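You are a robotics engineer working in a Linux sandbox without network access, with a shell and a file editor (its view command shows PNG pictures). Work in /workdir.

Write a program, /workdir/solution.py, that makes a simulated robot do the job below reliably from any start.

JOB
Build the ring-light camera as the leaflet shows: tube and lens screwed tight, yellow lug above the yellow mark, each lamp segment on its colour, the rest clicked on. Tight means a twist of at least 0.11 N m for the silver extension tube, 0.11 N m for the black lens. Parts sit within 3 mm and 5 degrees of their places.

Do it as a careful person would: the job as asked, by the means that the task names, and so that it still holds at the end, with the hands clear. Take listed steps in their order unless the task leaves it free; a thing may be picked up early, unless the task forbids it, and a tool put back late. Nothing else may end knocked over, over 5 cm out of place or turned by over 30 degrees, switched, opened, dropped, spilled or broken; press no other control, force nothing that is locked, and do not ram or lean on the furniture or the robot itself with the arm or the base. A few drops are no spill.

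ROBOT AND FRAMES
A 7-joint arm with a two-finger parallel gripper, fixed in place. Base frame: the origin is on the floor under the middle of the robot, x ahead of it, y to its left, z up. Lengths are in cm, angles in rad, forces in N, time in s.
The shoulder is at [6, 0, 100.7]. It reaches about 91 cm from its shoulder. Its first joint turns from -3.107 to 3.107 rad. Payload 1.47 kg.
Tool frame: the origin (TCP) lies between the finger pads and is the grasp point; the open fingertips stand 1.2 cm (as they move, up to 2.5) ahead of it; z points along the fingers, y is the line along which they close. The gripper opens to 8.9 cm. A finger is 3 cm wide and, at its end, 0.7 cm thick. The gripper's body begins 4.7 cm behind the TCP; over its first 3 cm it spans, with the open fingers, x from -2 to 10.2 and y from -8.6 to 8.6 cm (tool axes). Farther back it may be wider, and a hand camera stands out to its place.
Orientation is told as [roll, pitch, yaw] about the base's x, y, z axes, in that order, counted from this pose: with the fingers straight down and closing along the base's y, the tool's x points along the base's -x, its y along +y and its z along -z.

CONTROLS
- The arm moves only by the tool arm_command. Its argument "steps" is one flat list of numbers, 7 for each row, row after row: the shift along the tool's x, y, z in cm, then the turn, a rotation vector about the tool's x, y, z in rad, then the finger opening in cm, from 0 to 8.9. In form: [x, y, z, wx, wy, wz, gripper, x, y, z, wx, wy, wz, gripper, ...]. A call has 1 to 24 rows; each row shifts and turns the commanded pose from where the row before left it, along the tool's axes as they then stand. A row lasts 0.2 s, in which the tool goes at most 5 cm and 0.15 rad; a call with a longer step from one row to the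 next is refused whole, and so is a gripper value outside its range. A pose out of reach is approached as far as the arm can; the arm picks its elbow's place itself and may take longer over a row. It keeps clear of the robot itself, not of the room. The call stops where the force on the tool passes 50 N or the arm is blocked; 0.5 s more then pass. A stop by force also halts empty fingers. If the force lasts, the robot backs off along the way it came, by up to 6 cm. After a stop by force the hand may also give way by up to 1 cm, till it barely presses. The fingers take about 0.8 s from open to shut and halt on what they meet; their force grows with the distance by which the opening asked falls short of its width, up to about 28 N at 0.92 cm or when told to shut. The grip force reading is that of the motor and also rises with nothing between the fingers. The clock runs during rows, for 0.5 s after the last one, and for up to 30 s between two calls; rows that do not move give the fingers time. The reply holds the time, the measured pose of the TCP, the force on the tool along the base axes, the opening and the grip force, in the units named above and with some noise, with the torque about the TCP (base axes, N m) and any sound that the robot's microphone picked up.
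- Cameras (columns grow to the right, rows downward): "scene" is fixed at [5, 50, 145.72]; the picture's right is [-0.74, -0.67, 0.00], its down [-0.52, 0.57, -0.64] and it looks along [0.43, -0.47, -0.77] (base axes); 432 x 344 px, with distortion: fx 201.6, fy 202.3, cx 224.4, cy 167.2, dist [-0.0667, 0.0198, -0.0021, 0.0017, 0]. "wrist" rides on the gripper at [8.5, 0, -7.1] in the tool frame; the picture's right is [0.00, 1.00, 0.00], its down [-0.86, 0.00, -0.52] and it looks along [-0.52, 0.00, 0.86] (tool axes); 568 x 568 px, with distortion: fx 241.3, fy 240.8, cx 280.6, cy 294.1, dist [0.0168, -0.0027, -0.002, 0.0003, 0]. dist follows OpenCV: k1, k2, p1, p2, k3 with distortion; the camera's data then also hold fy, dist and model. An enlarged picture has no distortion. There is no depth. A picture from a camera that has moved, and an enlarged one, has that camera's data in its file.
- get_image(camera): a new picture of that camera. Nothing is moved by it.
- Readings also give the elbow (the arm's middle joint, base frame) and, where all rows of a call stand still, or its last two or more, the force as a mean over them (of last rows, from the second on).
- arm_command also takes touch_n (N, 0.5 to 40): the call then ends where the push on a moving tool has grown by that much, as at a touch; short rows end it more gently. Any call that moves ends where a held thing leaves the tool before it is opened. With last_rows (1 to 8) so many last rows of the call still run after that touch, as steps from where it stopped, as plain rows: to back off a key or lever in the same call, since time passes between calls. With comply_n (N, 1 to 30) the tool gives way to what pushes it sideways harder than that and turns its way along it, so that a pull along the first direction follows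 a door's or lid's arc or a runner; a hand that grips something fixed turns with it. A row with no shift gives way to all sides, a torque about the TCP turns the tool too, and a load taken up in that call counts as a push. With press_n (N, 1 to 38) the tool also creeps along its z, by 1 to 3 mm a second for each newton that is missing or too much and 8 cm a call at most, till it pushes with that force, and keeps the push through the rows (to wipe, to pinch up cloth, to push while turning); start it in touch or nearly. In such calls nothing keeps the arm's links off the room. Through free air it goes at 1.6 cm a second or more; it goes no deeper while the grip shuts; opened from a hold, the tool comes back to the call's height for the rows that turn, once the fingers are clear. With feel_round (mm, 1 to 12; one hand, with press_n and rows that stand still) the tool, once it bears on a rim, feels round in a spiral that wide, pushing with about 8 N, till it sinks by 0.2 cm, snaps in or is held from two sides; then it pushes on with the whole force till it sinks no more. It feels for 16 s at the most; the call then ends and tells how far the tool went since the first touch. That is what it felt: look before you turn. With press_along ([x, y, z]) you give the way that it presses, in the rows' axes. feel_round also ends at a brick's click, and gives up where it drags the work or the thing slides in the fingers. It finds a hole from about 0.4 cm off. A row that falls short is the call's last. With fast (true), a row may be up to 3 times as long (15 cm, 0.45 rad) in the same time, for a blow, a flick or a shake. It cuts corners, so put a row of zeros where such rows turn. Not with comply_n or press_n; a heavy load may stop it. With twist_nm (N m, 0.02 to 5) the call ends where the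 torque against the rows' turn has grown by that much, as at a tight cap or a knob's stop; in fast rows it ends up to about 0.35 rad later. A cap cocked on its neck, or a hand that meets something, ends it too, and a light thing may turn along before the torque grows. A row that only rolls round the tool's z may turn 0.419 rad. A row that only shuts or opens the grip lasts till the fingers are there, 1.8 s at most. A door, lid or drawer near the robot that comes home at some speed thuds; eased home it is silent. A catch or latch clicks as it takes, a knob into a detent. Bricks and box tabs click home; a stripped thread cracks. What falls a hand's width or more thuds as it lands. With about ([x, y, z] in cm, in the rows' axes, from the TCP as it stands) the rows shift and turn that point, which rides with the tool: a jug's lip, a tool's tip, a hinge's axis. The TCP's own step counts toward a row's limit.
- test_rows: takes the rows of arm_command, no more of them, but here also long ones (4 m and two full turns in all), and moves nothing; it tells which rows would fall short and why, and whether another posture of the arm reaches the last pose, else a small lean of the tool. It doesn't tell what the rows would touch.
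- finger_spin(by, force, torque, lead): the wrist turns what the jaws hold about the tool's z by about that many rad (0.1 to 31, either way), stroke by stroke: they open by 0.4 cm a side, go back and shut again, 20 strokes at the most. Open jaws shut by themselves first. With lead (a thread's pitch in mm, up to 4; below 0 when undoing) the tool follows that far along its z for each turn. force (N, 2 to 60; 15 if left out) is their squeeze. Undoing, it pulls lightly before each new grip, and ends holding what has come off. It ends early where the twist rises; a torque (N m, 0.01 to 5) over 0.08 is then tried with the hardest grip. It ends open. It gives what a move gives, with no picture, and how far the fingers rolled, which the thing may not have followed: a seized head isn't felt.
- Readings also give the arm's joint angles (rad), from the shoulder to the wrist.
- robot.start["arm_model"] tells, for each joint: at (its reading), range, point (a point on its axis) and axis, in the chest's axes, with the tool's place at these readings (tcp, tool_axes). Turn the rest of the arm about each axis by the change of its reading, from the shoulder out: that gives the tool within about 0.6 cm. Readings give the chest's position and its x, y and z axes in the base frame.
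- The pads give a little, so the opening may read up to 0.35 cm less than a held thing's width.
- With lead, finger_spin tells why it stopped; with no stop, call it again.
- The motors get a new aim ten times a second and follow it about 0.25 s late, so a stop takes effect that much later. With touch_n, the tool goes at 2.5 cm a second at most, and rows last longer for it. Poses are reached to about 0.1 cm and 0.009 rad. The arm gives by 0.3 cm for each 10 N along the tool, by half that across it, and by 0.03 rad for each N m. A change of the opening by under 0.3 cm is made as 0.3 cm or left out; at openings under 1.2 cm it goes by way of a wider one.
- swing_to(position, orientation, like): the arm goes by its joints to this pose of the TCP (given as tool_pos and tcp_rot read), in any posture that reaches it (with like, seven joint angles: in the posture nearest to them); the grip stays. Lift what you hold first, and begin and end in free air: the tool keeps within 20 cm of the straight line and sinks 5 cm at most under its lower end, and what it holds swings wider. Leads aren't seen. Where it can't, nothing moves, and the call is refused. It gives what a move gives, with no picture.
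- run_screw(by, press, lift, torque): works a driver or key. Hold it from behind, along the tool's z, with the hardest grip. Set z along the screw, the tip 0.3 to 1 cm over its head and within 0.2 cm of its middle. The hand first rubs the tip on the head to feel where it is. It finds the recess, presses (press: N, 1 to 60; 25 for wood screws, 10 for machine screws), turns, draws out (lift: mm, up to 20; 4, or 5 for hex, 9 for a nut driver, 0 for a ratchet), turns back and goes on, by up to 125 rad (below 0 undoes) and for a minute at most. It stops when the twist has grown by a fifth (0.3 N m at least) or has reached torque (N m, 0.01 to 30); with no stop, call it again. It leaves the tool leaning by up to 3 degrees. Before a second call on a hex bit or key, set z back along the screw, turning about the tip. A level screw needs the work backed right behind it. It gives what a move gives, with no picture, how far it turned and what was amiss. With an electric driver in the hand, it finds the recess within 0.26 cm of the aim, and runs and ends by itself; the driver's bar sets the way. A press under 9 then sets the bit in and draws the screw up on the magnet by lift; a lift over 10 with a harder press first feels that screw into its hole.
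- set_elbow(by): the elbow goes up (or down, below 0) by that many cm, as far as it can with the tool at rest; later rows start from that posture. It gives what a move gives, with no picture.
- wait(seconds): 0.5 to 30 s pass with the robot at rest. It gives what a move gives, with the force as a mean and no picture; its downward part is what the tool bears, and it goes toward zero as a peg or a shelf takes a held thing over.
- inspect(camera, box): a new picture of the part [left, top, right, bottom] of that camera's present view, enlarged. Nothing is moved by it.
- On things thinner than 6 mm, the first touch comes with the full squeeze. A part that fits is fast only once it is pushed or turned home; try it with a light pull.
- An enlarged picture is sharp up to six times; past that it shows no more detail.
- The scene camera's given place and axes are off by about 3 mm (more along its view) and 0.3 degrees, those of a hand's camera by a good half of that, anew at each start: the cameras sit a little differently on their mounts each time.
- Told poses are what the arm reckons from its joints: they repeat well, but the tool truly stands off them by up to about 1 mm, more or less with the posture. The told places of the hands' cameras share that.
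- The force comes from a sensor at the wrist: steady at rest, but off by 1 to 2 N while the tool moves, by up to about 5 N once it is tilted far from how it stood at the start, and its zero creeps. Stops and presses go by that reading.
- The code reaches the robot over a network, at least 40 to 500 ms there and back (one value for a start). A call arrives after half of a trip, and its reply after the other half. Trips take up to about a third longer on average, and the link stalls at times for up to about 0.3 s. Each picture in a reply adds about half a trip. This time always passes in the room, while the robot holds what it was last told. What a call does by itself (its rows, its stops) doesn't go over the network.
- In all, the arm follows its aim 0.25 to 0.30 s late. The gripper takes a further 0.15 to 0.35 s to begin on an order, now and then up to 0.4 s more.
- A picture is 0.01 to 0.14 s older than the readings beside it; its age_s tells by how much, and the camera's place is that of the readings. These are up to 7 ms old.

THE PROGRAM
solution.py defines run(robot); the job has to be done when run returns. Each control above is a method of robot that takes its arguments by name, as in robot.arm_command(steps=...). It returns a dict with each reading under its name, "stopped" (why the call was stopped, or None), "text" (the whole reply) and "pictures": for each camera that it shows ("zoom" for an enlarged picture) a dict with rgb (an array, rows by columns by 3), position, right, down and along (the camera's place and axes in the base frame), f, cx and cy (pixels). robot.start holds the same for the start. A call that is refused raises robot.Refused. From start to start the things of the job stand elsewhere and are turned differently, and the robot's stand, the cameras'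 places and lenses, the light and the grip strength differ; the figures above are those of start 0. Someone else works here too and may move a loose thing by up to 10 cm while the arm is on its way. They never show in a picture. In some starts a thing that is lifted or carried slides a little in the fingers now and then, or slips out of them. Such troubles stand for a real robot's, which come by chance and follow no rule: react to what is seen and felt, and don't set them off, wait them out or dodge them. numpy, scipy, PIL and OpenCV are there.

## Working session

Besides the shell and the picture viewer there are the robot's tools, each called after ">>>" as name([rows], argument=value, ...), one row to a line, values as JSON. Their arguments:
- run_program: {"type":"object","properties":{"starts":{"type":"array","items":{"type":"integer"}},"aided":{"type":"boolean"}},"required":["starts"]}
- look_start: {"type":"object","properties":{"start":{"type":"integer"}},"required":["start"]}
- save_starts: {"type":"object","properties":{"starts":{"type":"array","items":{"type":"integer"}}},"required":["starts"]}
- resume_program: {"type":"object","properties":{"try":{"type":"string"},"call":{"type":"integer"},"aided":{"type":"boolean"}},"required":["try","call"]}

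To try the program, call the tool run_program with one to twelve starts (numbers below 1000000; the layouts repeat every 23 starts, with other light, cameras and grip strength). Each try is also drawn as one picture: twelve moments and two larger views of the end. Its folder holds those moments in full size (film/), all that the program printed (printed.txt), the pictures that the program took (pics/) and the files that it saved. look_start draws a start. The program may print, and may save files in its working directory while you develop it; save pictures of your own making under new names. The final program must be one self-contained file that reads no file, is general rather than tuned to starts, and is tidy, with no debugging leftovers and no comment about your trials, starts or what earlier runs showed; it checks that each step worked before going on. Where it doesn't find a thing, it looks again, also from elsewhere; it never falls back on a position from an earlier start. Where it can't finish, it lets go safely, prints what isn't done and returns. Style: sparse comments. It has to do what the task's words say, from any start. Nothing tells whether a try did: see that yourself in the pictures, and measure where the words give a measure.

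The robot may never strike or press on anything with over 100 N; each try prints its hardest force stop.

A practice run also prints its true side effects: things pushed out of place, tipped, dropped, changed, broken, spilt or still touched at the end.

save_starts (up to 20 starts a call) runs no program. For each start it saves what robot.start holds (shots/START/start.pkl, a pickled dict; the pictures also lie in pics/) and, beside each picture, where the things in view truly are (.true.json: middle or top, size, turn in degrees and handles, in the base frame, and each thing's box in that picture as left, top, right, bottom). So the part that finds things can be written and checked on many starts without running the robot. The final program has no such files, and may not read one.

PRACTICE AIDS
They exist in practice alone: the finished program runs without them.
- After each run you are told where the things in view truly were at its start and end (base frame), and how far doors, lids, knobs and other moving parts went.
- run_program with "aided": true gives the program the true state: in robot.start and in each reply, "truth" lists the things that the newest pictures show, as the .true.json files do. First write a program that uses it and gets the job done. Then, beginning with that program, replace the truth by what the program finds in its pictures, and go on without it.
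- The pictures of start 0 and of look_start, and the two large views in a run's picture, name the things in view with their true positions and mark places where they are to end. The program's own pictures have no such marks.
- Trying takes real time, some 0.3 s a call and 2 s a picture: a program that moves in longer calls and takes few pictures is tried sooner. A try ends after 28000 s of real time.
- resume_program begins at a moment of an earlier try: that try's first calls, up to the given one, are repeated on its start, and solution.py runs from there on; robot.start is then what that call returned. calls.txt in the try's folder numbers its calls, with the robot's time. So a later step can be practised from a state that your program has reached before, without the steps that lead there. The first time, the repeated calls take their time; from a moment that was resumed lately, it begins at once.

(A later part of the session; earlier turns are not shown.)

```bash
cd /workdir && cp -r src old/src4 && cat dev/build.sh && wc -l src/* && cat src/a_geometry.py src/b_shapes.py src/c_parts.py
```

```text
cd /workdir; if [ "$1" = clean ]; then cat src/*.py > solution.py; else cat src/*.py dev/debug.py $1 > solution.py; fi; python -m py_compile solution.py; wc -l solution.py
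   78 src/a_geometry.py
  114 src/b_shapes.py
  170 src/c_parts.py
  328 src/d_fit.py
  207 src/e_arm.py
  257 src/f_space.py
  227 src/g_worker.py
  298 src/h_job.py
 1679 total
from collections import namedtuple
from functools import cached_property, lru_cache
from itertools import permutations, product

import cv2
import numpy as np
from scipy.spatial.transform import Rotation

PI = np.pi
UP = np.array([0.0, 0.0, 1.0])
DOWNWARD = np.diag([-1.0, 1.0, -1.0])


# ---------------------------------------------------------------- geometry (cm, rad)

def rotation(vector):
    return cv2.Rodrigues(np.array(vector, float))[0]


def rotvec(matrix):
    return Rotation.from_matrix(matrix).as_rotvec()


def frame(place=(0, 0, 0), axes=None):
    out = np.eye(4)
    out[:3, 3] = place
    if axes is not None:
        out[:3, :3] = axes
    return out


def flat(x, y, z, yaw=0.0):
    return frame((x, y, z), rotation((0, 0, yaw)))


def inverse(pose):
    return frame(-pose[:3, :3].T @ pose[:3, 3], pose[:3, :3].T)


def carry(pose, points):
    return np.asarray(points, float) @ pose[:3, :3].T + pose[:3, 3]


def shifted(pose, by):
    return frame(pose[:3, 3] + by, pose[:3, :3])


def nudged(pose, six):
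    """Shift and turn a pose in its own axes."""
    return pose @ frame(six[:3], rotation(six[3:]))


def wrap(angle, period=2 * PI):
    return (angle + period / 2) % period - period / 2


def yaw_of(pose):
    return np.arctan2(pose[1, 0], pose[0, 0])


def tilt_of(pose):
    return np.arccos(np.clip(pose[2, 2], -1, 1))


def length(vector):
    return np.linalg.norm(vector, axis=-1)


def unit(vector):
    return vector / np.maximum(length(vector), 1e-9)[..., None]


def level(angle):
    return np.array([np.cos(angle), np.sin(angle), 0.0])


def circle(count):
    return np.linspace(0, 2 * PI, count, endpoint=False)


# ---------------------------------------------------------------- shapes

def spread(size):
    count = max(3, int(size / 0.16))
    return (np.arange(count) + 0.5) / count


def line(start, end):
    """An edge is rows of a point and the tangent there."""
    start, end = np.array(start, float), np.array(end, float)
    points = start + spread(length(end - start))[:, None] * (end - start)
    return np.hstack([points, np.tile(unit(end - start), (len(points), 1))])


def arc(r, z, x=0.0, first=-PI, last=PI):
    a = first + spread(max(r, 0.8) * (last - first)) * (last - first)
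    return np.stack([x + r * np.cos(a), r * np.sin(a), 0 * a + z, -np.sin(a), np.cos(a), 0 * a], 1)


def rectangle(x0, x1, y0, y1, z):
    corners = [(x0, y0, z), (x1, y0, z), (x1, y1, z), (x0, y1, z)]
    return [line(corners[i - 1], corners[i]) for i in range(4)]


def sector(inner, outer, first, last, z, x=0.0):
    ends = [line((x, 0, z) + inner * level(a), (x, 0, z) + outer * level(a)) for a in (first, last)]
    return [arc(inner, z, x, first, last), arc(outer, z, x, first, last)] + ends


class Box:
    def __init__(self, x0, x1, y0, y1, z0=-9.0, z1=9.0):
        self.low, self.high = np.sort([[x0, y0, z0], [x1, y1, z1]], axis=0)

    def gap(self, points):
        """Signed distance, below zero inside."""
        out = np.maximum(self.low - points, points - self.high)
        return length(np.maximum(out, 0)) + np.minimum(out.max(-1), 0)

    def rim(self, z):
        return rectangle(self.low[0], self.high[0], self.low[1], self.high[1], z)


class Ring:
    def __init__(self, inner, outer, z0=-9.0, z1=9.0, x=0.0, half_angle=None):
        self.inner, self.outer, self.x, self.half_angle = inner, outer, x, half_angle
        self.low, self.high = np.array([x - outer, -outer, z0]), np.array([x + outer, outer, z1])

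    def gap(self, points):
        x, y, z = points[..., 0] - self.x, points[..., 1], points[..., 2]
        r = np.hypot(x, y)
        side = np.maximum(r - self.outer, self.inner - r) if self.inner else r - self.outer
        if self.half_angle:
            side = np.maximum(side, np.abs(y) * np.cos(self.half_angle) - x * np.sin(self.half_angle))
        tall = np.maximum(self.low[2] - z, z - self.high[2])
        return np.hypot(np.maximum(side, 0), np.maximum(tall, 0)) + np.minimum(np.maximum(side, tall), 0)

    def rim(self, z):
        if self.half_angle:
            return sector(self.inner, self.outer, -self.half_angle, self.half_angle, z, self.x)
        return [arc(self.outer, z, self.x)]


class Shape:
    """Solids for sight lines and clearance; edges and barrels (radius, from z, to z) for fitting."""

    def __init__(self, solids, edges=(), barrels=()):
        self.solids, self.barrels = solids, barrels
        self.edges = np.vstack([np.zeros((0, 6)), *edges])
        self.skin = np.vstack([
            edge[::3, :3] for solid in solids
            for z in np.linspace(solid.low[2], solid.high[2], 2 + int((solid.high - solid.low)[2] / 2.5))
            for edge in solid.rim(z)])
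        self.low, self.high = self.skin.min(0), self.skin.max(0)
        self.height, self.radius = self.high[2], length(self.skin[:, :2]).max()
        self.middle, self.size = self.height / 2 * UP, np.hypot(self.radius, self.height / 2)

    def gap(self, points):
        return np.min([solid.gap(points) for solid in self.solids], 0)

    def plan_gap(self, points):
        """The distance as seen from above."""
        return np.min([solid.gap(points * (1 - UP) + (solid.low + solid.high) * UP / 2) for solid in self.solids], 0)

    def contains(self, points):
        inside = ((points > self.low) & (points < self.high)).all(-1)
        inside[inside] = self.gap(points[inside]) < -0.012
        return inside

    def outline(self, eye):
        rows = [self.edges]
        away, towards = np.hypot(eye[0], eye[1]), np.arctan2(eye[1], eye[0])
        for r, z0, z1 in self.barrels:
            if away > 1.5 * r:
                for a in (towards + np.arccos(r / away), towards - np.arccos(r / away)):
                    rows.append(line(r * level(a) + z0 * UP, r * level(a) + z1 * UP))
        return np.vstack(rows)

    @lru_cache(maxsize=2048)
    def facing(self, eye):
        """Some of the outline that the shape itself doesn't hide from the eye."""
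        rows = self.outline(eye)
        rays = rows[:, None, :3] + unit(eye - rows[:, :3])[:, None] * np.geomspace(0.06, 6, 24)[:, None]
        rows = rows[~self.contains(rays).any(1)]
        return rows[::1 + len(rows) // 90]


def gap_from(bodies, points):
    return np.min([shape.gap(carry(inverse(pose), points)) for shape, pose in bodies], 0)


def heights(shape, pose):
    return carry(pose, shape.skin)[:, 2]


# ---------------------------------------------------------------- the kit; a part's origin is the middle of its foot

TABLE = 74.0
POST_X = 7.8
ARC_X, ARC_HALF = -3.93, np.radians(41.6)
POCKETS = np.radians([45, 135, 225, 315])
PATCH_HALF = np.radians(25.2)
LED_ROWS, LED_HALF = [(3.56, 5), (4.31, 6), (5.06, 7)], np.radians(33)

BASE = Shape(
    [Box(-10, 10, -6, 6, 0, 1.5), Box(-9.9, 9.9, -5.9, 5.9, 0, 1.6), Box(-2.3, 2.3, -2.3, 2.3, 1.5, 2.6),
     Ring(0.42, 1, 1.5, 2.8, POST_X), Ring(0.42, 1, 1.5, 2.8, -POST_X)],
    rectangle(-9.97, 9.97, -5.97, 5.97, 1.54) + rectangle(6.3, 9.3, -4.9, -2.3, 1.61)
    + rectangle(-2.3, 2.3, -2.3, 2.3, 1.6) + rectangle(-2.3, 2.3, -2.3, 2.3, 2.6)
    + [arc(r, 2.8, x) for r in (0.525, 1.0) for x in (POST_X, -POST_X)])
CAMERA = Shape(
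    [Box(-2, 2, -2, 2, 0, 3.6), Ring(0, 1.65, 3.5, 4.4)],
    rectangle(-2, 2, -2, 2, 3.6) + rectangle(-2, 2, -2, 2, 0.08) + [arc(1.65, 4.4), arc(1.365, 4.4)]
    + [line((x, y, 0.2), (x, y, 3.5)) for x in (-2, 2) for y in (-2, 2)])
TUBE = Shape(
    [Ring(1.285, 1.65, 0.4, 2.4), Ring(1.0, 1.26, 0, 0.5), Ring(1.1, 1.4, 0.4, 0.6)],
    [arc(1.65, 2.4), arc(1.365, 2.4), arc(1.65, 0.42), arc(1.26, 0.0), arc(1.0, 0.0)], [(1.65, 0.5, 2.3)])
LENS = Shape(
    [Ring(0, 1.93, 0.45, 4.4), Ring(0, 1.8, 4.3, 4.6), Ring(0, 1.25, 0, 0.5)],
    [arc(1.45, 4.61), arc(1.86, 4.59), arc(1.96, 2.25), arc(1.96, 2.14), arc(1.95, 0.5), arc(1.83, 0.41), arc(1.03, -0.02)],
    [(2.02, 1.0, 1.7), (2.02, 2.7, 3.4), (1.94, 3.7, 4.3)])
FILTER = Shape(
    [Ring(2.1, 2.3, 0, 1.2), Ring(1.645, 2.3, 0.6, 1.2), Ring(0, 2.3, 0.9, 1.2)],
    [arc(2.3, 1.2), arc(1.645, 1.2), arc(2.3, 0.0), arc(2.1, 0.0), arc(1.645, 0.6)], [(2.3, 0.1, 1.1)])
PILLAR = Shape(
    [Ring(0, 0.8, 1.1, 10.9), Ring(0, 0.4, 0, 12.1), Ring(0, 0.18, 12, 12.4)],
    [arc(0.8, 10.9), arc(0.8, 1.1)] * 3 + [arc(0.18, 12.4), arc(0.36, 0.0)],
    [(0.8, 1.3, 10.7), (0.4, 11, 12), (0.4, 0.2, 1)])
HOLDER = Shape([Box(-5, 5, -1.8, 1.8, 0, 0.4), Ring(0, 0.9, 0.3, 1.8, 2.5), Ring(0, 0.9, 0.3, 1.8, -2.5)],
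               rectangle(-5, 5, -1.8, 1.8, 0.4))
HOUSING = Shape(
    [Ring(2.7, 6.28, 0, 0.4), Ring(5.7, 5.95, 0.3, 0.9), Ring(2.7, 2.92, 0.3, 0.9),
     Box(6.4, 9.2, -1.3, 1.3, 0, 1.2), Box(-9.2, -6.4, -1.3, 1.3, 0, 1.2),
     Box(6, 6.5, -1.3, 1.3, 0, 0.42), Box(-6.5, -6, -1.3, 1.3, 0, 0.42)],
    [edge for a in POCKETS for edge in sector(3.6, 5.0, a - PATCH_HALF, a + PATCH_HALF, 0.41)]
    + [arc(6.285, 0.0), arc(6.285, 0.4), arc(2.695, 0.0), arc(2.695, 0.9), arc(0.465, 1.2, POST_X)]
    + rectangle(6.4, 9.2, -1.3, 1.3, 1.19) + rectangle(-9.2, -6.4, -1.3, 1.3, 1.19))
SEGMENT = Shape(
    [Ring(3.07, 5.54, 0, 1.0, ARC_X, ARC_HALF)],
    sector(3.07, 5.54, -ARC_HALF, ARC_HALF, 1.0, ARC_X) + sector(3.07, 5.54, -ARC_HALF, ARC_HALF, 0.07, ARC_X)
    + [line(foot, foot + UP) for foot in [ARC_X, 0, 0] + np.kron([[3.07], [5.54]], [level(ARC_HALF), level(-ARC_HALF)])]
    + [arc(0.227, 1.0, ARC_X)[3::6] + np.r_[r * level(a), 0, 0, 0]
       for r, count in LED_ROWS for a in np.linspace(-LED_HALF, LED_HALF, count)])
DIFFUSER = Shape(
    [Ring(2.69, 6.28, 0.66, 1.7), Ring(6.0, 6.28, 0, 0.7)],
    [arc(6.285, 1.7), arc(2.69, 1.7), arc(6.285, 0.0), arc(2.69, 0.66)])
MARKS = {BASE: arc(0.9, 1.6, POST_X)[:, :3] - [0, 3.6, 0], HOUSING: arc(0.9, 1.2, POST_X)[:, :3]}

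# Where the fingers close, where the camera's side points, the band of heights that the pads cover,
# and whether the part can be fitted from this grip.
Grip = namedtuple("Grip", "x y heading width low high fits", defaults=[True])

# How a part rests on the bench: its paints from above, their height, the turn after which they repeat, its grips,
# and its attitudes, in ranks from the best to the worst.
Rest = namedtuple("Rest", "paints height period grips lies", defaults=[[[np.eye(3)]]])


def lies(sides):
    """Upright, on one of its sides, upside down."""
    return [[rotation(pitch * level(a - PI / 2)) for a in circle(count)]
            for pitch, count in ((0, 1), (PI / 2, sides), (PI, 1))]


def round_grips(width, low, high, count=12, fits=True):
    return [Grip(0, 0, a, width, low, high, fits) for a in circle(count)]


def wall_grips(middle, width, low, high, degrees, x=0.0, fits=True):
    return [Grip(x + middle * np.cos(a), middle * np.sin(a), a + side, width, low, high, fits)
            for a in np.radians(degrees) for side in (-PI / 2, PI / 2)]


class Part:
    """Its place is told in the frame of its support: another part, the arm or, with none, the room.
    A part that is astray may lie anywhere near that place, and any way up."""

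    def __init__(self, name, shape, rest, support=None, place=None):
        self.name, self.shape, self.rest, self.paint = name, shape, rest, next(iter(rest.paints))
        self.support, self.place, self.astray = support, place, False

    @property
    def pose(self):
        if self.support is None:
            return self.place
        return None if self.support.pose is None else self.support.pose @ self.place

    @property
    def middle(self):
        return carry(self.pose, self.shape.middle)

    @property
    def stack(self):
        """The part and those under it."""
        return [self] + getattr(self.support, "stack", [])

    def put(self, pose, support=None):
        self.support, self.place = support, pose if support is None else inverse(support.pose) @ pose

    def attitudes(self):
        """All the ways in which it may lie, close enough together for an edge fit to go on from one."""
        step = np.clip(0.9 / max(self.shape.radius, 0.6 * self.shape.height), 0.13, 0.3)
        steepest = PI if self.shape.radius < 8 else 0.6
        return [rotation(pitch * level(a)) @ rotation(spin * UP)
                for pitch in np.linspace(0, steepest, 2 * round(steepest / step / 2) + 1)
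                for a in circle(1 + round(2 * PI * np.sin(pitch) / step))
                for spin in np.arange(0, self.rest.period or step, step)]

    def settle(self, pose):
        """Take on a pose that was seen, less the noise in what can't be told from it."""
        middle, axis = carry(pose, self.shape.middle), pose[:3, 2]
        if tilt_of(pose) < 0.06:
            pose = flat(*middle - self.shape.middle, yaw_of(pose))
        elif not self.rest.period:
            pose = nudged(flat(*pose[:3, 3], np.arctan2(axis[1], axis[0])), (0, 0, 0, 0, tilt_of(pose), 0))
        self.astray = tilt_of(pose) > 0.01 or pose[2, 3] > TABLE + 0.3
        self.put(pose if self.astray else shifted(pose, (TABLE - pose[2, 3]) * UP))


def lamp_segment(colour):
    grips = wall_grips(4.11, 2.87, 0.38, 1.0, [0], ARC_X) + wall_grips(4.13, 2.8, 0.38, 1.0, [-22, 22], ARC_X, False)
    grips += [Grip(0.21, 0, heading, 7.36, 0.2, 1.0, False) for heading in np.radians([-10, 0, 10, 170, 180, 190])]
    return Part(f"{colour} lamp segment", SEGMENT, Rest(
        {colour: [Ring(3.07, 5.54, x=ARC_X, half_angle=ARC_HALF)]}, 0.9, 2 * PI, grips, lies(1)))


def pillar_in(holder, name, x):
    grips = [grip for low in (7.2, 8.9, 4.6, 2.2, 0.1) for grip in round_grips(1.6, low, low + 3, fits=low == 7.2)]
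    return Part(name, PILLAR, Rest({"grey": [Ring(0, 0.8)]}, 10.9, 0, grips, lies(12)[1:2]), holder, flat(x, 0, 0.7))


class Kit:
    def __init__(self):
        self.base = Part("base", BASE, Rest(
            {"grey": [Box(-10, 10, -6, 6)], "yellow": [Box(6.3, 9.3, -4.9, -2.3)], "dark": [Box(-2.3, 2.3, -2.3, 2.3)]},
            1.7, 2 * PI, round_grips(4.6, 1.8, 2.6, 4)))
        self.camera = Part("camera", CAMERA, Rest(
            {"blue": [Box(-2.1, 2.1, -2.1, 2.1)], "any": [Ring(0, 1.8)], "dark": [Ring(0, 1.1)]},
            3.9, PI / 2, round_grips(4.0, 1.5, 3.6, 4), lies(4)))
        self.tube = Part("extension tube", TUBE, Rest(
            {"grey": [Ring(0, 1.65)], "any": [Ring(0, 1.3)], "dark": [Ring(0, 0.9)]},
            2.4, 0, round_grips(3.3, 0.8, 2.4), lies(12)))
        self.lens = Part("lens", LENS, Rest(
            {"black": [Ring(0, 1.95)]}, 4.0, 0, round_grips(3.9, 1.8, 4.3), lies(12)))
        self.filter = Part("filter", FILTER, Rest(
            {"yellow": [Ring(0, 2.3)], "dark": [Ring(0, 1.65)]}, 1.2, 0, round_grips(4.6, 0.2, 1.2), lies(12)))
        self.holder = Part("pillar holder", HOLDER, Rest({"grey": [Box(-5, 5, -1.8, 1.8)]}, 0.4, PI, []))
        self.pillars = [pillar_in(self.holder, "first pillar", -2.5), pillar_in(self.holder, "second pillar", 2.5)]
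        self.housing = Part("ring housing", HOUSING, Rest(
            {"dark": [Ring(2.7, 6.28), Box(-9.2, -6, -1.3, 1.3)], "any": [Ring(3.4, 5.2)],
             "yellow": [Box(6.3, 9.2, -1.3, 1.3)]},
            0.9, 2 * PI, wall_grips(4.26, 4.0, 0.16, 0.9, [a + b for a in range(40, 141, 10) for b in (0, 180)])))
        self.segments = {colour: lamp_segment(colour) for colour in ("white", "blue", "red", "green")}
        self.diffuser = Part("diffuser", DIFFUSER, Rest(
            {"white": [Ring(0, 6.28)], "any": [Ring(0, 2.7)], "mat": [Ring(0, 1.8)]},
            1.6, 0, wall_grips(4.26, 4.0, 0.5, 1.7, range(0, 360, 30))))
        self.parts = [self.base, self.housing, self.diffuser, self.filter, self.camera, *self.segments.values(),
                      self.lens, self.holder, self.tube, *self.pillars]

    def bodies(self, *without):
        return [(part.shape, part.pose) for part in self.parts if part.pose is not None and part not in without]

    def on_bench(self):
        return [part for part in self.parts if part.support is None and not part.astray]
```

```bash
cd /workdir && cat src/d_fit.py
```

```text
# ---------------------------------------------------------------- pictures

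SIGHT_STEPS = np.concatenate([np.arange(0.06, 1.5, 0.1), np.arange(1.5, 16, 0.3), -np.arange(3, 15, 0.4)])
DIRECTIONS = 12
MAT_COLOUR = np.array([81, 116, 93], np.float32)

# Ranges of red less green and of blue less green (as shares of the brightness), and of the brightness.
PAINTS = {
    "mat": (-0.38, -0.18, -0.29, -0.09, 40, 150),
    "green": (-9, -0.36, -9, -0.2, 100, 999),
    "grey": (-0.18, 0.12, -0.12, 0.12, 65, 999),
    "white": (-0.11, 0.11, -0.11, 0.11, 160, 999),
    "dark": (-9, 9, -9, 9, -99, 68),
    "black": (-9, 9, -9, 9, -99, 45),
    "blue": (-9, 0.05, 0.16, 9, 50, 999),
    "red": (0.22, 9, -0.2, 0.2, 70, 999),
    "yellow": (-0.05, 0.35, -9, -0.2, 50, 999),
}


def sample(image, uv):
    """Bilinear values at any array of pixel places."""
    flat_uv = uv.reshape(-1, 2).astype(np.float32)
    count = len(flat_uv)
    out = cv2.remap(image, np.resize(flat_uv, (count // 512 + 1, 512, 2)), None, cv2.INTER_LINEAR)
    return out.reshape(-1, *image.shape[2:])[:count].reshape(*uv.shape[:-1], *image.shape[2:])


def pixels(shape, pitch=1.0):
    return np.stack(np.meshgrid(*(np.arange(0, side, pitch) for side in shape[1::-1])), -1)


def between(value, low, high, softness):
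    return np.clip(np.minimum(value - low, high - value) / softness + 0.5, 0, 1)


class View:
    """An undistorted picture, with the pose of its camera and the bodies that may hide things in it."""

    def __init__(self, picture, pose, blockers=()):
        self.rgb = picture["rgb"].astype(np.float32)
        self.f, self.middle = picture["f"], np.array([picture["cx"], picture["cy"]])
        self.pose, self.blockers = pose, list(blockers)
        self.bench_scale = self.f / (pose[2, 3] - TABLE)
        self.slopes, self.charts = {}, {}

    def project(self, points):
        local = carry(inverse(self.pose), points)
        return self.f * local[..., :2] / np.maximum(local[..., 2:], 0.1) + self.middle

    def scale_at(self, point):
        return self.f / max(carry(inverse(self.pose), point)[2], 1.0)

    def frames(self, uv, border=4):
        return ((uv >= border) & (uv < np.array(self.rgb.shape[1::-1]) - border)).all(-1)

    def sees(self, points, bodies=()):
        to_eye = self.pose[:3, 3] - points
        shares = SIGHT_STEPS / length(to_eye)[:, None] % 1
        rays = points[:, None] + to_eye[:, None] * shares[..., None]
        clear = self.frames(self.project(points))
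        for shape, pose in [*self.blockers, *bodies]:
            clear[clear] = ~shape.contains(carry(inverse(pose), rays[clear])).any(1)
        return clear

    @cached_property
    def balanced(self):
        """The picture with light and colour cast evened out against the green mat."""
        rgb = cv2.GaussianBlur(self.rgb, (0, 0), max(0.7, 0.08 * self.bench_scale))
        r, g, b = cv2.split(rgb)
        mat = (g > 1.15 * r) & (g < 1.85 * r) & (g > 1.12 * b) & (g > 40)
        if mat.mean() < 0.02:
            return rgb
        rgb *= MAT_COLOUR / np.median(rgb[mat], 0)
        light = cv2.blur(mat * (rgb[..., 1] / MAT_COLOUR[1] - 1), (121, 121))
        return rgb / (1 + light / (cv2.blur(mat.astype(np.float32), (121, 121)) + 0.1))[..., None]

    @cached_property
    def paints(self):
        r, g, b = cv2.split(self.balanced)
        bright = self.balanced.max(2)
        redness, blueness = (r - g) / (bright + 8), (b - g) / (bright + 8)
        shares = {name: between(redness, *limits[:2], 0.06) * between(blueness, *limits[2:4], 0.06)
                  * between(bright, *limits[4:], 20) for name, limits in PAINTS.items()}
        speck = np.ones((int(0.55 * self.bench_scale) | 1,) * 2, np.uint8)
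        return {name: cv2.morphologyEx(share, cv2.MORPH_CLOSE, speck) for name, share in shares.items()}

    def near_paint(self, paint):
        return cv2.dilate(self.paints[paint], np.ones((int(1.6 * self.bench_scale) | 1,) * 2))

    def edge_strength(self, uv, normal, blur):
        """Colour slope across an edge, less what runs along it."""
        blur = 2 ** (round(2 * np.log2(max(blur, 1.0))) / 2)
        if blur not in self.slopes:
            soft = cv2.GaussianBlur(self.rgb, (0, 0), blur)
            self.slopes[blur] = [cv2.Sobel(soft, cv2.CV_32F, i, 1 - i, scale=blur / 8) for i in (1, 0)]
        gx, gy = (sample(slope, uv) for slope in self.slopes[blur])
        nx, ny = normal[..., :1].astype(np.float32), normal[..., 1:].astype(np.float32)
        return np.maximum(length(gx * nx + gy * ny) - 1.5 * length(gx * ny - gy * nx), 0)

    def edge_chart(self, pitch):
        """For each direction, how near an edge is, in cells of so many pixels; busy places count less."""
        if pitch not in self.charts:
            uv = pixels(self.rgb.shape, pitch / 2)
            strengths = [self.edge_strength(uv, level(a / 2)[:2], pitch / 4) for a in circle(DIRECTIONS)]
            near = np.array([cv2.GaussianBlur(cv2.dilate(each ** 2 / (each ** 2 + 9), np.ones((4, 4))), (0, 0), 1.3)
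                             for each in strengths])[:, ::2, ::2]
            self.charts[pitch] = np.pad(near - 0.6 * near.mean(0), [(0, 0), (0, 80), (0, 80)])
        return self.charts[pitch]

    def cover(self, bodies, margin):
        mask = np.zeros(self.rgb.shape[:2], np.uint8)
        for shape, pose in bodies:
            for solid in shape.solids:
                rims = np.vstack(solid.rim(solid.low[2]) + solid.rim(solid.high[2]))[:, :3]
                corners = self.project(carry(pose, rims)).clip(-9999, 9999).astype(np.int32)
                cv2.fillConvexPoly(mask, cv2.convexHull(corners), 1)
        return cv2.dilate(mask, np.ones((int(2 * margin * self.bench_scale) | 1,) * 2)) > 0

    def oddness(self, size, on_mat):
        """How much there is round each pixel that hides the mat or that adds edges to a known part."""
        uv = pixels(self.rgb.shape)
        rays = np.dstack([(uv - self.middle) / self.f, np.ones(uv.shape[:2])]) @ self.pose[:3, :3].T
        ground = self.pose[:3, 3] + rays * (TABLE - self.pose[2, 3]) / np.minimum(rays[..., 2:], -0.1)
        hand, *bodies = self.blockers
        edges = sample(self.edge_chart(2.0).max(0), uv / 2.0) ** 2
        for shape, pose in bodies:
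            for u, v in self.project(carry(pose, self.edges_of(shape, pose)[:, :3])):
                cv2.circle(edges, (int(u), int(v)), int(0.45 * self.bench_scale), 0, -1)
        odd = np.where(self.cover(bodies, 0.4), 0.6 * edges, (1 - self.paints["mat"]) * (on_mat(ground) > 1))
        odd[self.cover([hand], 1.5)] = 0
        return cv2.GaussianBlur(odd.astype(np.float32), (0, 0), size * self.bench_scale)

    def edges_of(self, shape, pose):
        rows = shape.outline(carry(inverse(pose), self.pose[:3, 3]))
        return rows[self.sees(carry(pose, rows[:, :3]), [(shape, pose)])]

    def trace(self, rows, pose):
        uv = self.project(carry(pose, rows[:, :3]))
        tangent = unit(self.project(carry(pose, rows[:, :3] + 0.01 * rows[:, 3:])) - uv)
        return uv, tangent[:, ::-1] * [1, -1]

    def nearest_edges(self, uv, normal, reach):
        """How far along each normal the likeliest edge lies; NaN where there is none."""
        step = max(0.5, reach / 10)
        offsets = np.arange(-int(2 * reach / step) - 2, int(2 * reach / step) + 3) * step
        strength = self.edge_strength(uv[:, None] + offsets[:, None] * normal[:, None], normal[:, None], reach / 4)
        before, here, after = strength[:, :-2], strength[:, 1:-1], strength[:, 2:]
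        peak = (here > before) & (here >= after) & (here > 1.3)
        merit = peak * here / (here + 8) * np.exp(-0.5 * (offsets[1:-1] / reach) ** 2)
        best = np.arange(len(uv)), merit.argmax(1)
        bend = np.minimum(before[best] + after[best] - 2 * here[best], -1e-6)
        found = offsets[1:-1][best[1]] + step * 0.5 * (before[best] - after[best]) / bend
        return np.where(merit[best] > 0, found, np.nan), here[best]


# ---------------------------------------------------------------- finding parts by their paints

CELL = 0.3


def ground_grid(middle, half, z, cell=CELL):
    steps = np.arange(-round(half / cell), round(half / cell) + 1) * cell
    x, y = np.meshgrid(middle[0] + steps, middle[1] + steps)
    return np.stack([x, y, np.full_like(x, z)], -1)


class Overhead:
    """Several views laid over one square of the bench; the steepest view of a place counts most."""

    def __init__(self, views, middle, half):
        self.views, self.grid = views, ground_grid(middle, half, TABLE)
        self.taken = np.zeros(self.grid.shape[:2], bool)
        coarse = ground_grid(middle, half, TABLE + 2, half / 30).reshape(-1, 3)
        merits = [view.sees(coarse) * unit(view.pose[:3, 3] - coarse)[:, 2] ** 3 for view in views]
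        self.weights = [cv2.resize(merit.reshape(61, 61), self.taken.shape) ** 4 + 1e-9 for merit in merits]

    def rule_out(self, shape, pose):
        self.taken |= shape.plan_gap(carry(inverse(pose), self.grid)) < 0.4

    def layers(self, paint, height):
        return [sample(view.paints[paint], view.project(self.grid + height * UP)) for view in self.views]

    def search(self, rest):
        """The likeliest pose of a thing with these paints and the mat around it, and how well it matches."""
        names = [name for name in rest.paints if name != "any"]
        maps = [np.where(self.taken, 0.8 * (name == "mat"), np.average(self.layers(name, rest.height), 0, self.weights))
                for name in names + ["mat"]]
        size = max(length(np.maximum(-solid.low, solid.high)[:2]) for each in rest.paints.values() for solid in each)
        patch = ground_grid((0, 0), size + 1.5, 0)
        best = (np.eye(4), -1.0)
        for yaw in np.arange(0, rest.period or 0.01, np.radians(7.5)):
            local = carry(flat(0, 0, 0, -yaw), patch)
            gaps = {name: np.min([solid.gap(local) for solid in solids], 0) for name, solids in rest.paints.items()}
            outside = np.min(list(gaps.values()), 0)
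            painted = np.select([gap < 0 for gap in gaps.values()][::-1], list(gaps)[::-1], "")
            masks = [painted == name for name in names] + [(outside > 0.3) & (outside < 1.3)]
            shares = [cv2.filter2D(layer.astype(np.float32), -1, mask / mask.sum(), borderType=cv2.BORDER_CONSTANT)
                      for layer, mask in zip(maps, masks)]
            score = np.prod(np.maximum(shares[:-1], 0), 0) ** (1 / len(names)) * shares[-1] ** 2
            if score.max() > best[1]:
                best = flat(*self.grid.reshape(-1, 3)[score.argmax()], yaw), score.max()
        return best


# ---------------------------------------------------------------- fitting edges

def robust_step(jacobian, offsets, strength, reach, value, slack):
    """One Gauss-Newton step; slack is how far each unknown is expected to lie from zero."""
    found = ~np.isnan(offsets)
    jacobian, offsets, strength = jacobian[found], offsets[found], strength[found]
    weight = strength / (strength + 5) / (1 + (2 * offsets / reach) ** 2) / reach ** 2
    normal = jacobian.T @ (jacobian * weight[:, None]) + np.diag(slack ** -2.0)
    return value + np.linalg.solve(normal, jacobian.T @ (weight * offsets) - value / slack ** 2)


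def fit_edges(views, shape, pose_in, slack, reach):
    """Find the values for which pose_in(view, values) meets the edges, and the share of the outline that does."""
    slack, values = np.maximum(slack, 1e-6), np.zeros(len(slack))
    widest = reach * views[0].scale_at(carry(pose_in(views[0], values), shape.middle))
    for turn, width in enumerate([*np.geomspace(max(widest, 2.5), 1.5, 8), 1.5]):
        if turn % 5 == 0:
            seen = [view.edges_of(shape, pose_in(view, values)) for view in views]
            if sum(map(len, seen)) < 12:
                return values, 0.0
        terms = []
        for view, rows in zip(views, seen):
            uv, normal = view.trace(rows, pose_in(view, values))
            moved = [view.project(carry(pose_in(view, values + step), rows[:, :3]))
                     for step in 1e-4 * np.eye(len(slack))]
            terms.append((((moved - uv) * normal).sum(2).T * 1e4, *view.nearest_edges(uv, normal, width)))
        jacobian, offsets, strength = (np.concatenate(term) for term in zip(*terms))
        values = robust_step(jacobian, offsets, strength, width, values, slack)
    return values, float(np.mean(np.abs(np.nan_to_num(offsets, nan=9)) < 1.3))


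def refine(views, shape, pose, slack, reach=0.2, pivot=None):
    """Fit a pose; the slack is given in the pivot's frame, which is the part's own unless told."""
    pivot = pose if pivot is None else pivot
    offset = inverse(pivot) @ pose
    six, share = fit_edges(views, shape, lambda view, values: nudged(pivot, values) @ offset, slack, reach)
    return nudged(pivot, six) @ offset, share


def sweep(views, shape, attitudes, places, paint=None):
    """Each attitude with the shape's middle at the place where its outline meets most edges; the best come first."""
    centre, scores = places.mean(0), np.zeros((len(attitudes), len(places)), np.float32)
    poses = [frame(centre - axes @ shape.middle, axes) for axes in attitudes]
    for view in views:
        pitch, origin = np.ceil(0.3 * view.scale_at(centre)) / 2, view.project(centre)
        chart = view.edge_chart(pitch)
        if paint:
            chart = chart * (0.3 + sample(view.near_paint(paint), pitch * pixels(chart.shape[1:])))
        strides = [1, chart.shape[2]]
        cells, back = np.unique(np.rint(view.project(places) / pitch).astype(int) @ strides, return_inverse=True)
        for score, pose in zip(scores, poses):
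            eye = carry(inverse(pose), view.pose[:3, 3])
            uv, normal = view.trace(shape.facing(tuple(np.round(eye / 4) * 4)), pose)
            layers = np.rint(np.arctan2(normal[:, 1], normal[:, 0]) / PI * DIRECTIONS).astype(int) % DIRECTIONS
            offsets = np.rint((uv - origin) / pitch).astype(int) @ strides + layers * chart[0].size
            score += chart.take(offsets[:, None] + cells, mode="clip").mean(0)[back]
    return [shifted(poses[i], places[scores[i].argmax()] - centre) for i in np.argsort(-scores.max(1))]


def hunt(view, shape, pose, slack, roam, pivot):
    """Fit from the expected pose and, where that is doubtful, from the best guesses within roam of it."""
    expected = best = refine([view], shape, pose, slack, 0.25, pivot)
    for scatter in np.random.default_rng(0).uniform(-1, 1, (2, 3000, 6)) * [[[1]], [[0.35]]] * roam:
        if best[1] < 0.8:
            attitudes = [rotation(pivot[:3, :3] @ turn) @ pose[:3, :3] for turn in scatter[:120, 3:]]
            guesses = sweep([view], shape, attitudes, carry(pose, shape.middle) + scatter[:, :3] @ pivot[:3, :3].T)
            fits = [refine([view], shape, guesses[i], slack, 0.25, pivot) for i in (0, 1, 3, 7, 15, 30)]
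            best = max([best, *fits], key=lambda fit: fit[1])
            pose = best[0]
    return best if best[1] > expected[1] + 0.07 else expected


def evidence(views, part, pose):
    """How many points of the outline meet edges of the part's own, and how many points show."""
    shape, met, painted, shown = part.shape, 0, 0, 0
    for view in views:
        close, _ = refine([view], shape, pose, [0.03] * 3 + [0.01] * 3, 0.1)
        rows = view.edges_of(shape, close)
        uv, normal = view.trace(rows, close)
        own = gap_from(view.blockers, carry(pose, rows[:, :3])) > 0.12
        met += np.sum(own & (np.abs(view.nearest_edges(uv, normal, 1.5)[0]) < 1.3))
        painted += sample(view.near_paint(part.paint), uv).sum()
        shown += len(rows)
    return min(met, 1.5 * painted) * (heights(shape, pose).min() > TABLE - 0.35), shown


def recognise(views, part, hint):
    """The likeliest pose of a part that lies any way up near the hint, and the share of its outline that says so."""
    shape, bodies, steps = part.shape, views[0].blockers[1:], np.arange(-3, 3.1, 0.3)
    centre = carry(hint, shape.middle)
    places = centre + np.array(list(product(steps, repeat=3)))
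    places = places[(length(places - centre) < 3.3) & (places[:, 2] > TABLE + 0.3) & (gap_from(bodies, places) > 0)]
    guesses, fits = {}, []
    for guess in sweep(views, shape, part.attitudes(), places, part.paint):
        guesses.setdefault(tuple(np.round(2 * guess[:3, 2])), guess)
    guesses = list(guesses.values())[:8]
    guesses += [nudged(guess, (0, 0, shape.height, PI, 0, 0)) for guess in guesses[:2]]
    for guess in guesses + [hint]:
        slack = [0.4, 0.4, 0.4, 0.2, 0.2, min(part.rest.period, 0.2)]
        pose, _ = refine(views, shape, guess, slack, 0.35, guess @ frame(shape.middle))
        met, shown = evidence(views, part, pose)
        fits.append((met - 0.5 * shown, pose, met / (shown + 20)))
    return max(fits, key=lambda fit: fit[0])[1:]


def way_round(views, shape, pose):
    """An outline that fits both ways round is told apart by its yellow mark."""
    def yellow(pose):
        return np.mean([sample(view.paints["yellow"], view.project(carry(pose, MARKS[shape]))) for view in views])

    turned = pose @ flat(0, 0, 0, PI)
    return turned if shape in MARKS and yellow(turned) > yellow(pose) + 0.2 else pose


def mount_error(views, shape, pose):
    """How the camera sits off its told place, from views of one part from several sides."""
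    def pose_in(view, values):
        return view.pose @ inverse(nudged(view.pose, values[6:])) @ nudged(pose, values[:6])

    values, share = fit_edges(views, shape, pose_in, [0.5, 0.5, 0, 0, 0, 0.05] + [0.3] * 3 + [0.006] * 3, 0.5)
    return nudged(np.eye(4), values[6:]), nudged(pose, values[:6]), share
```

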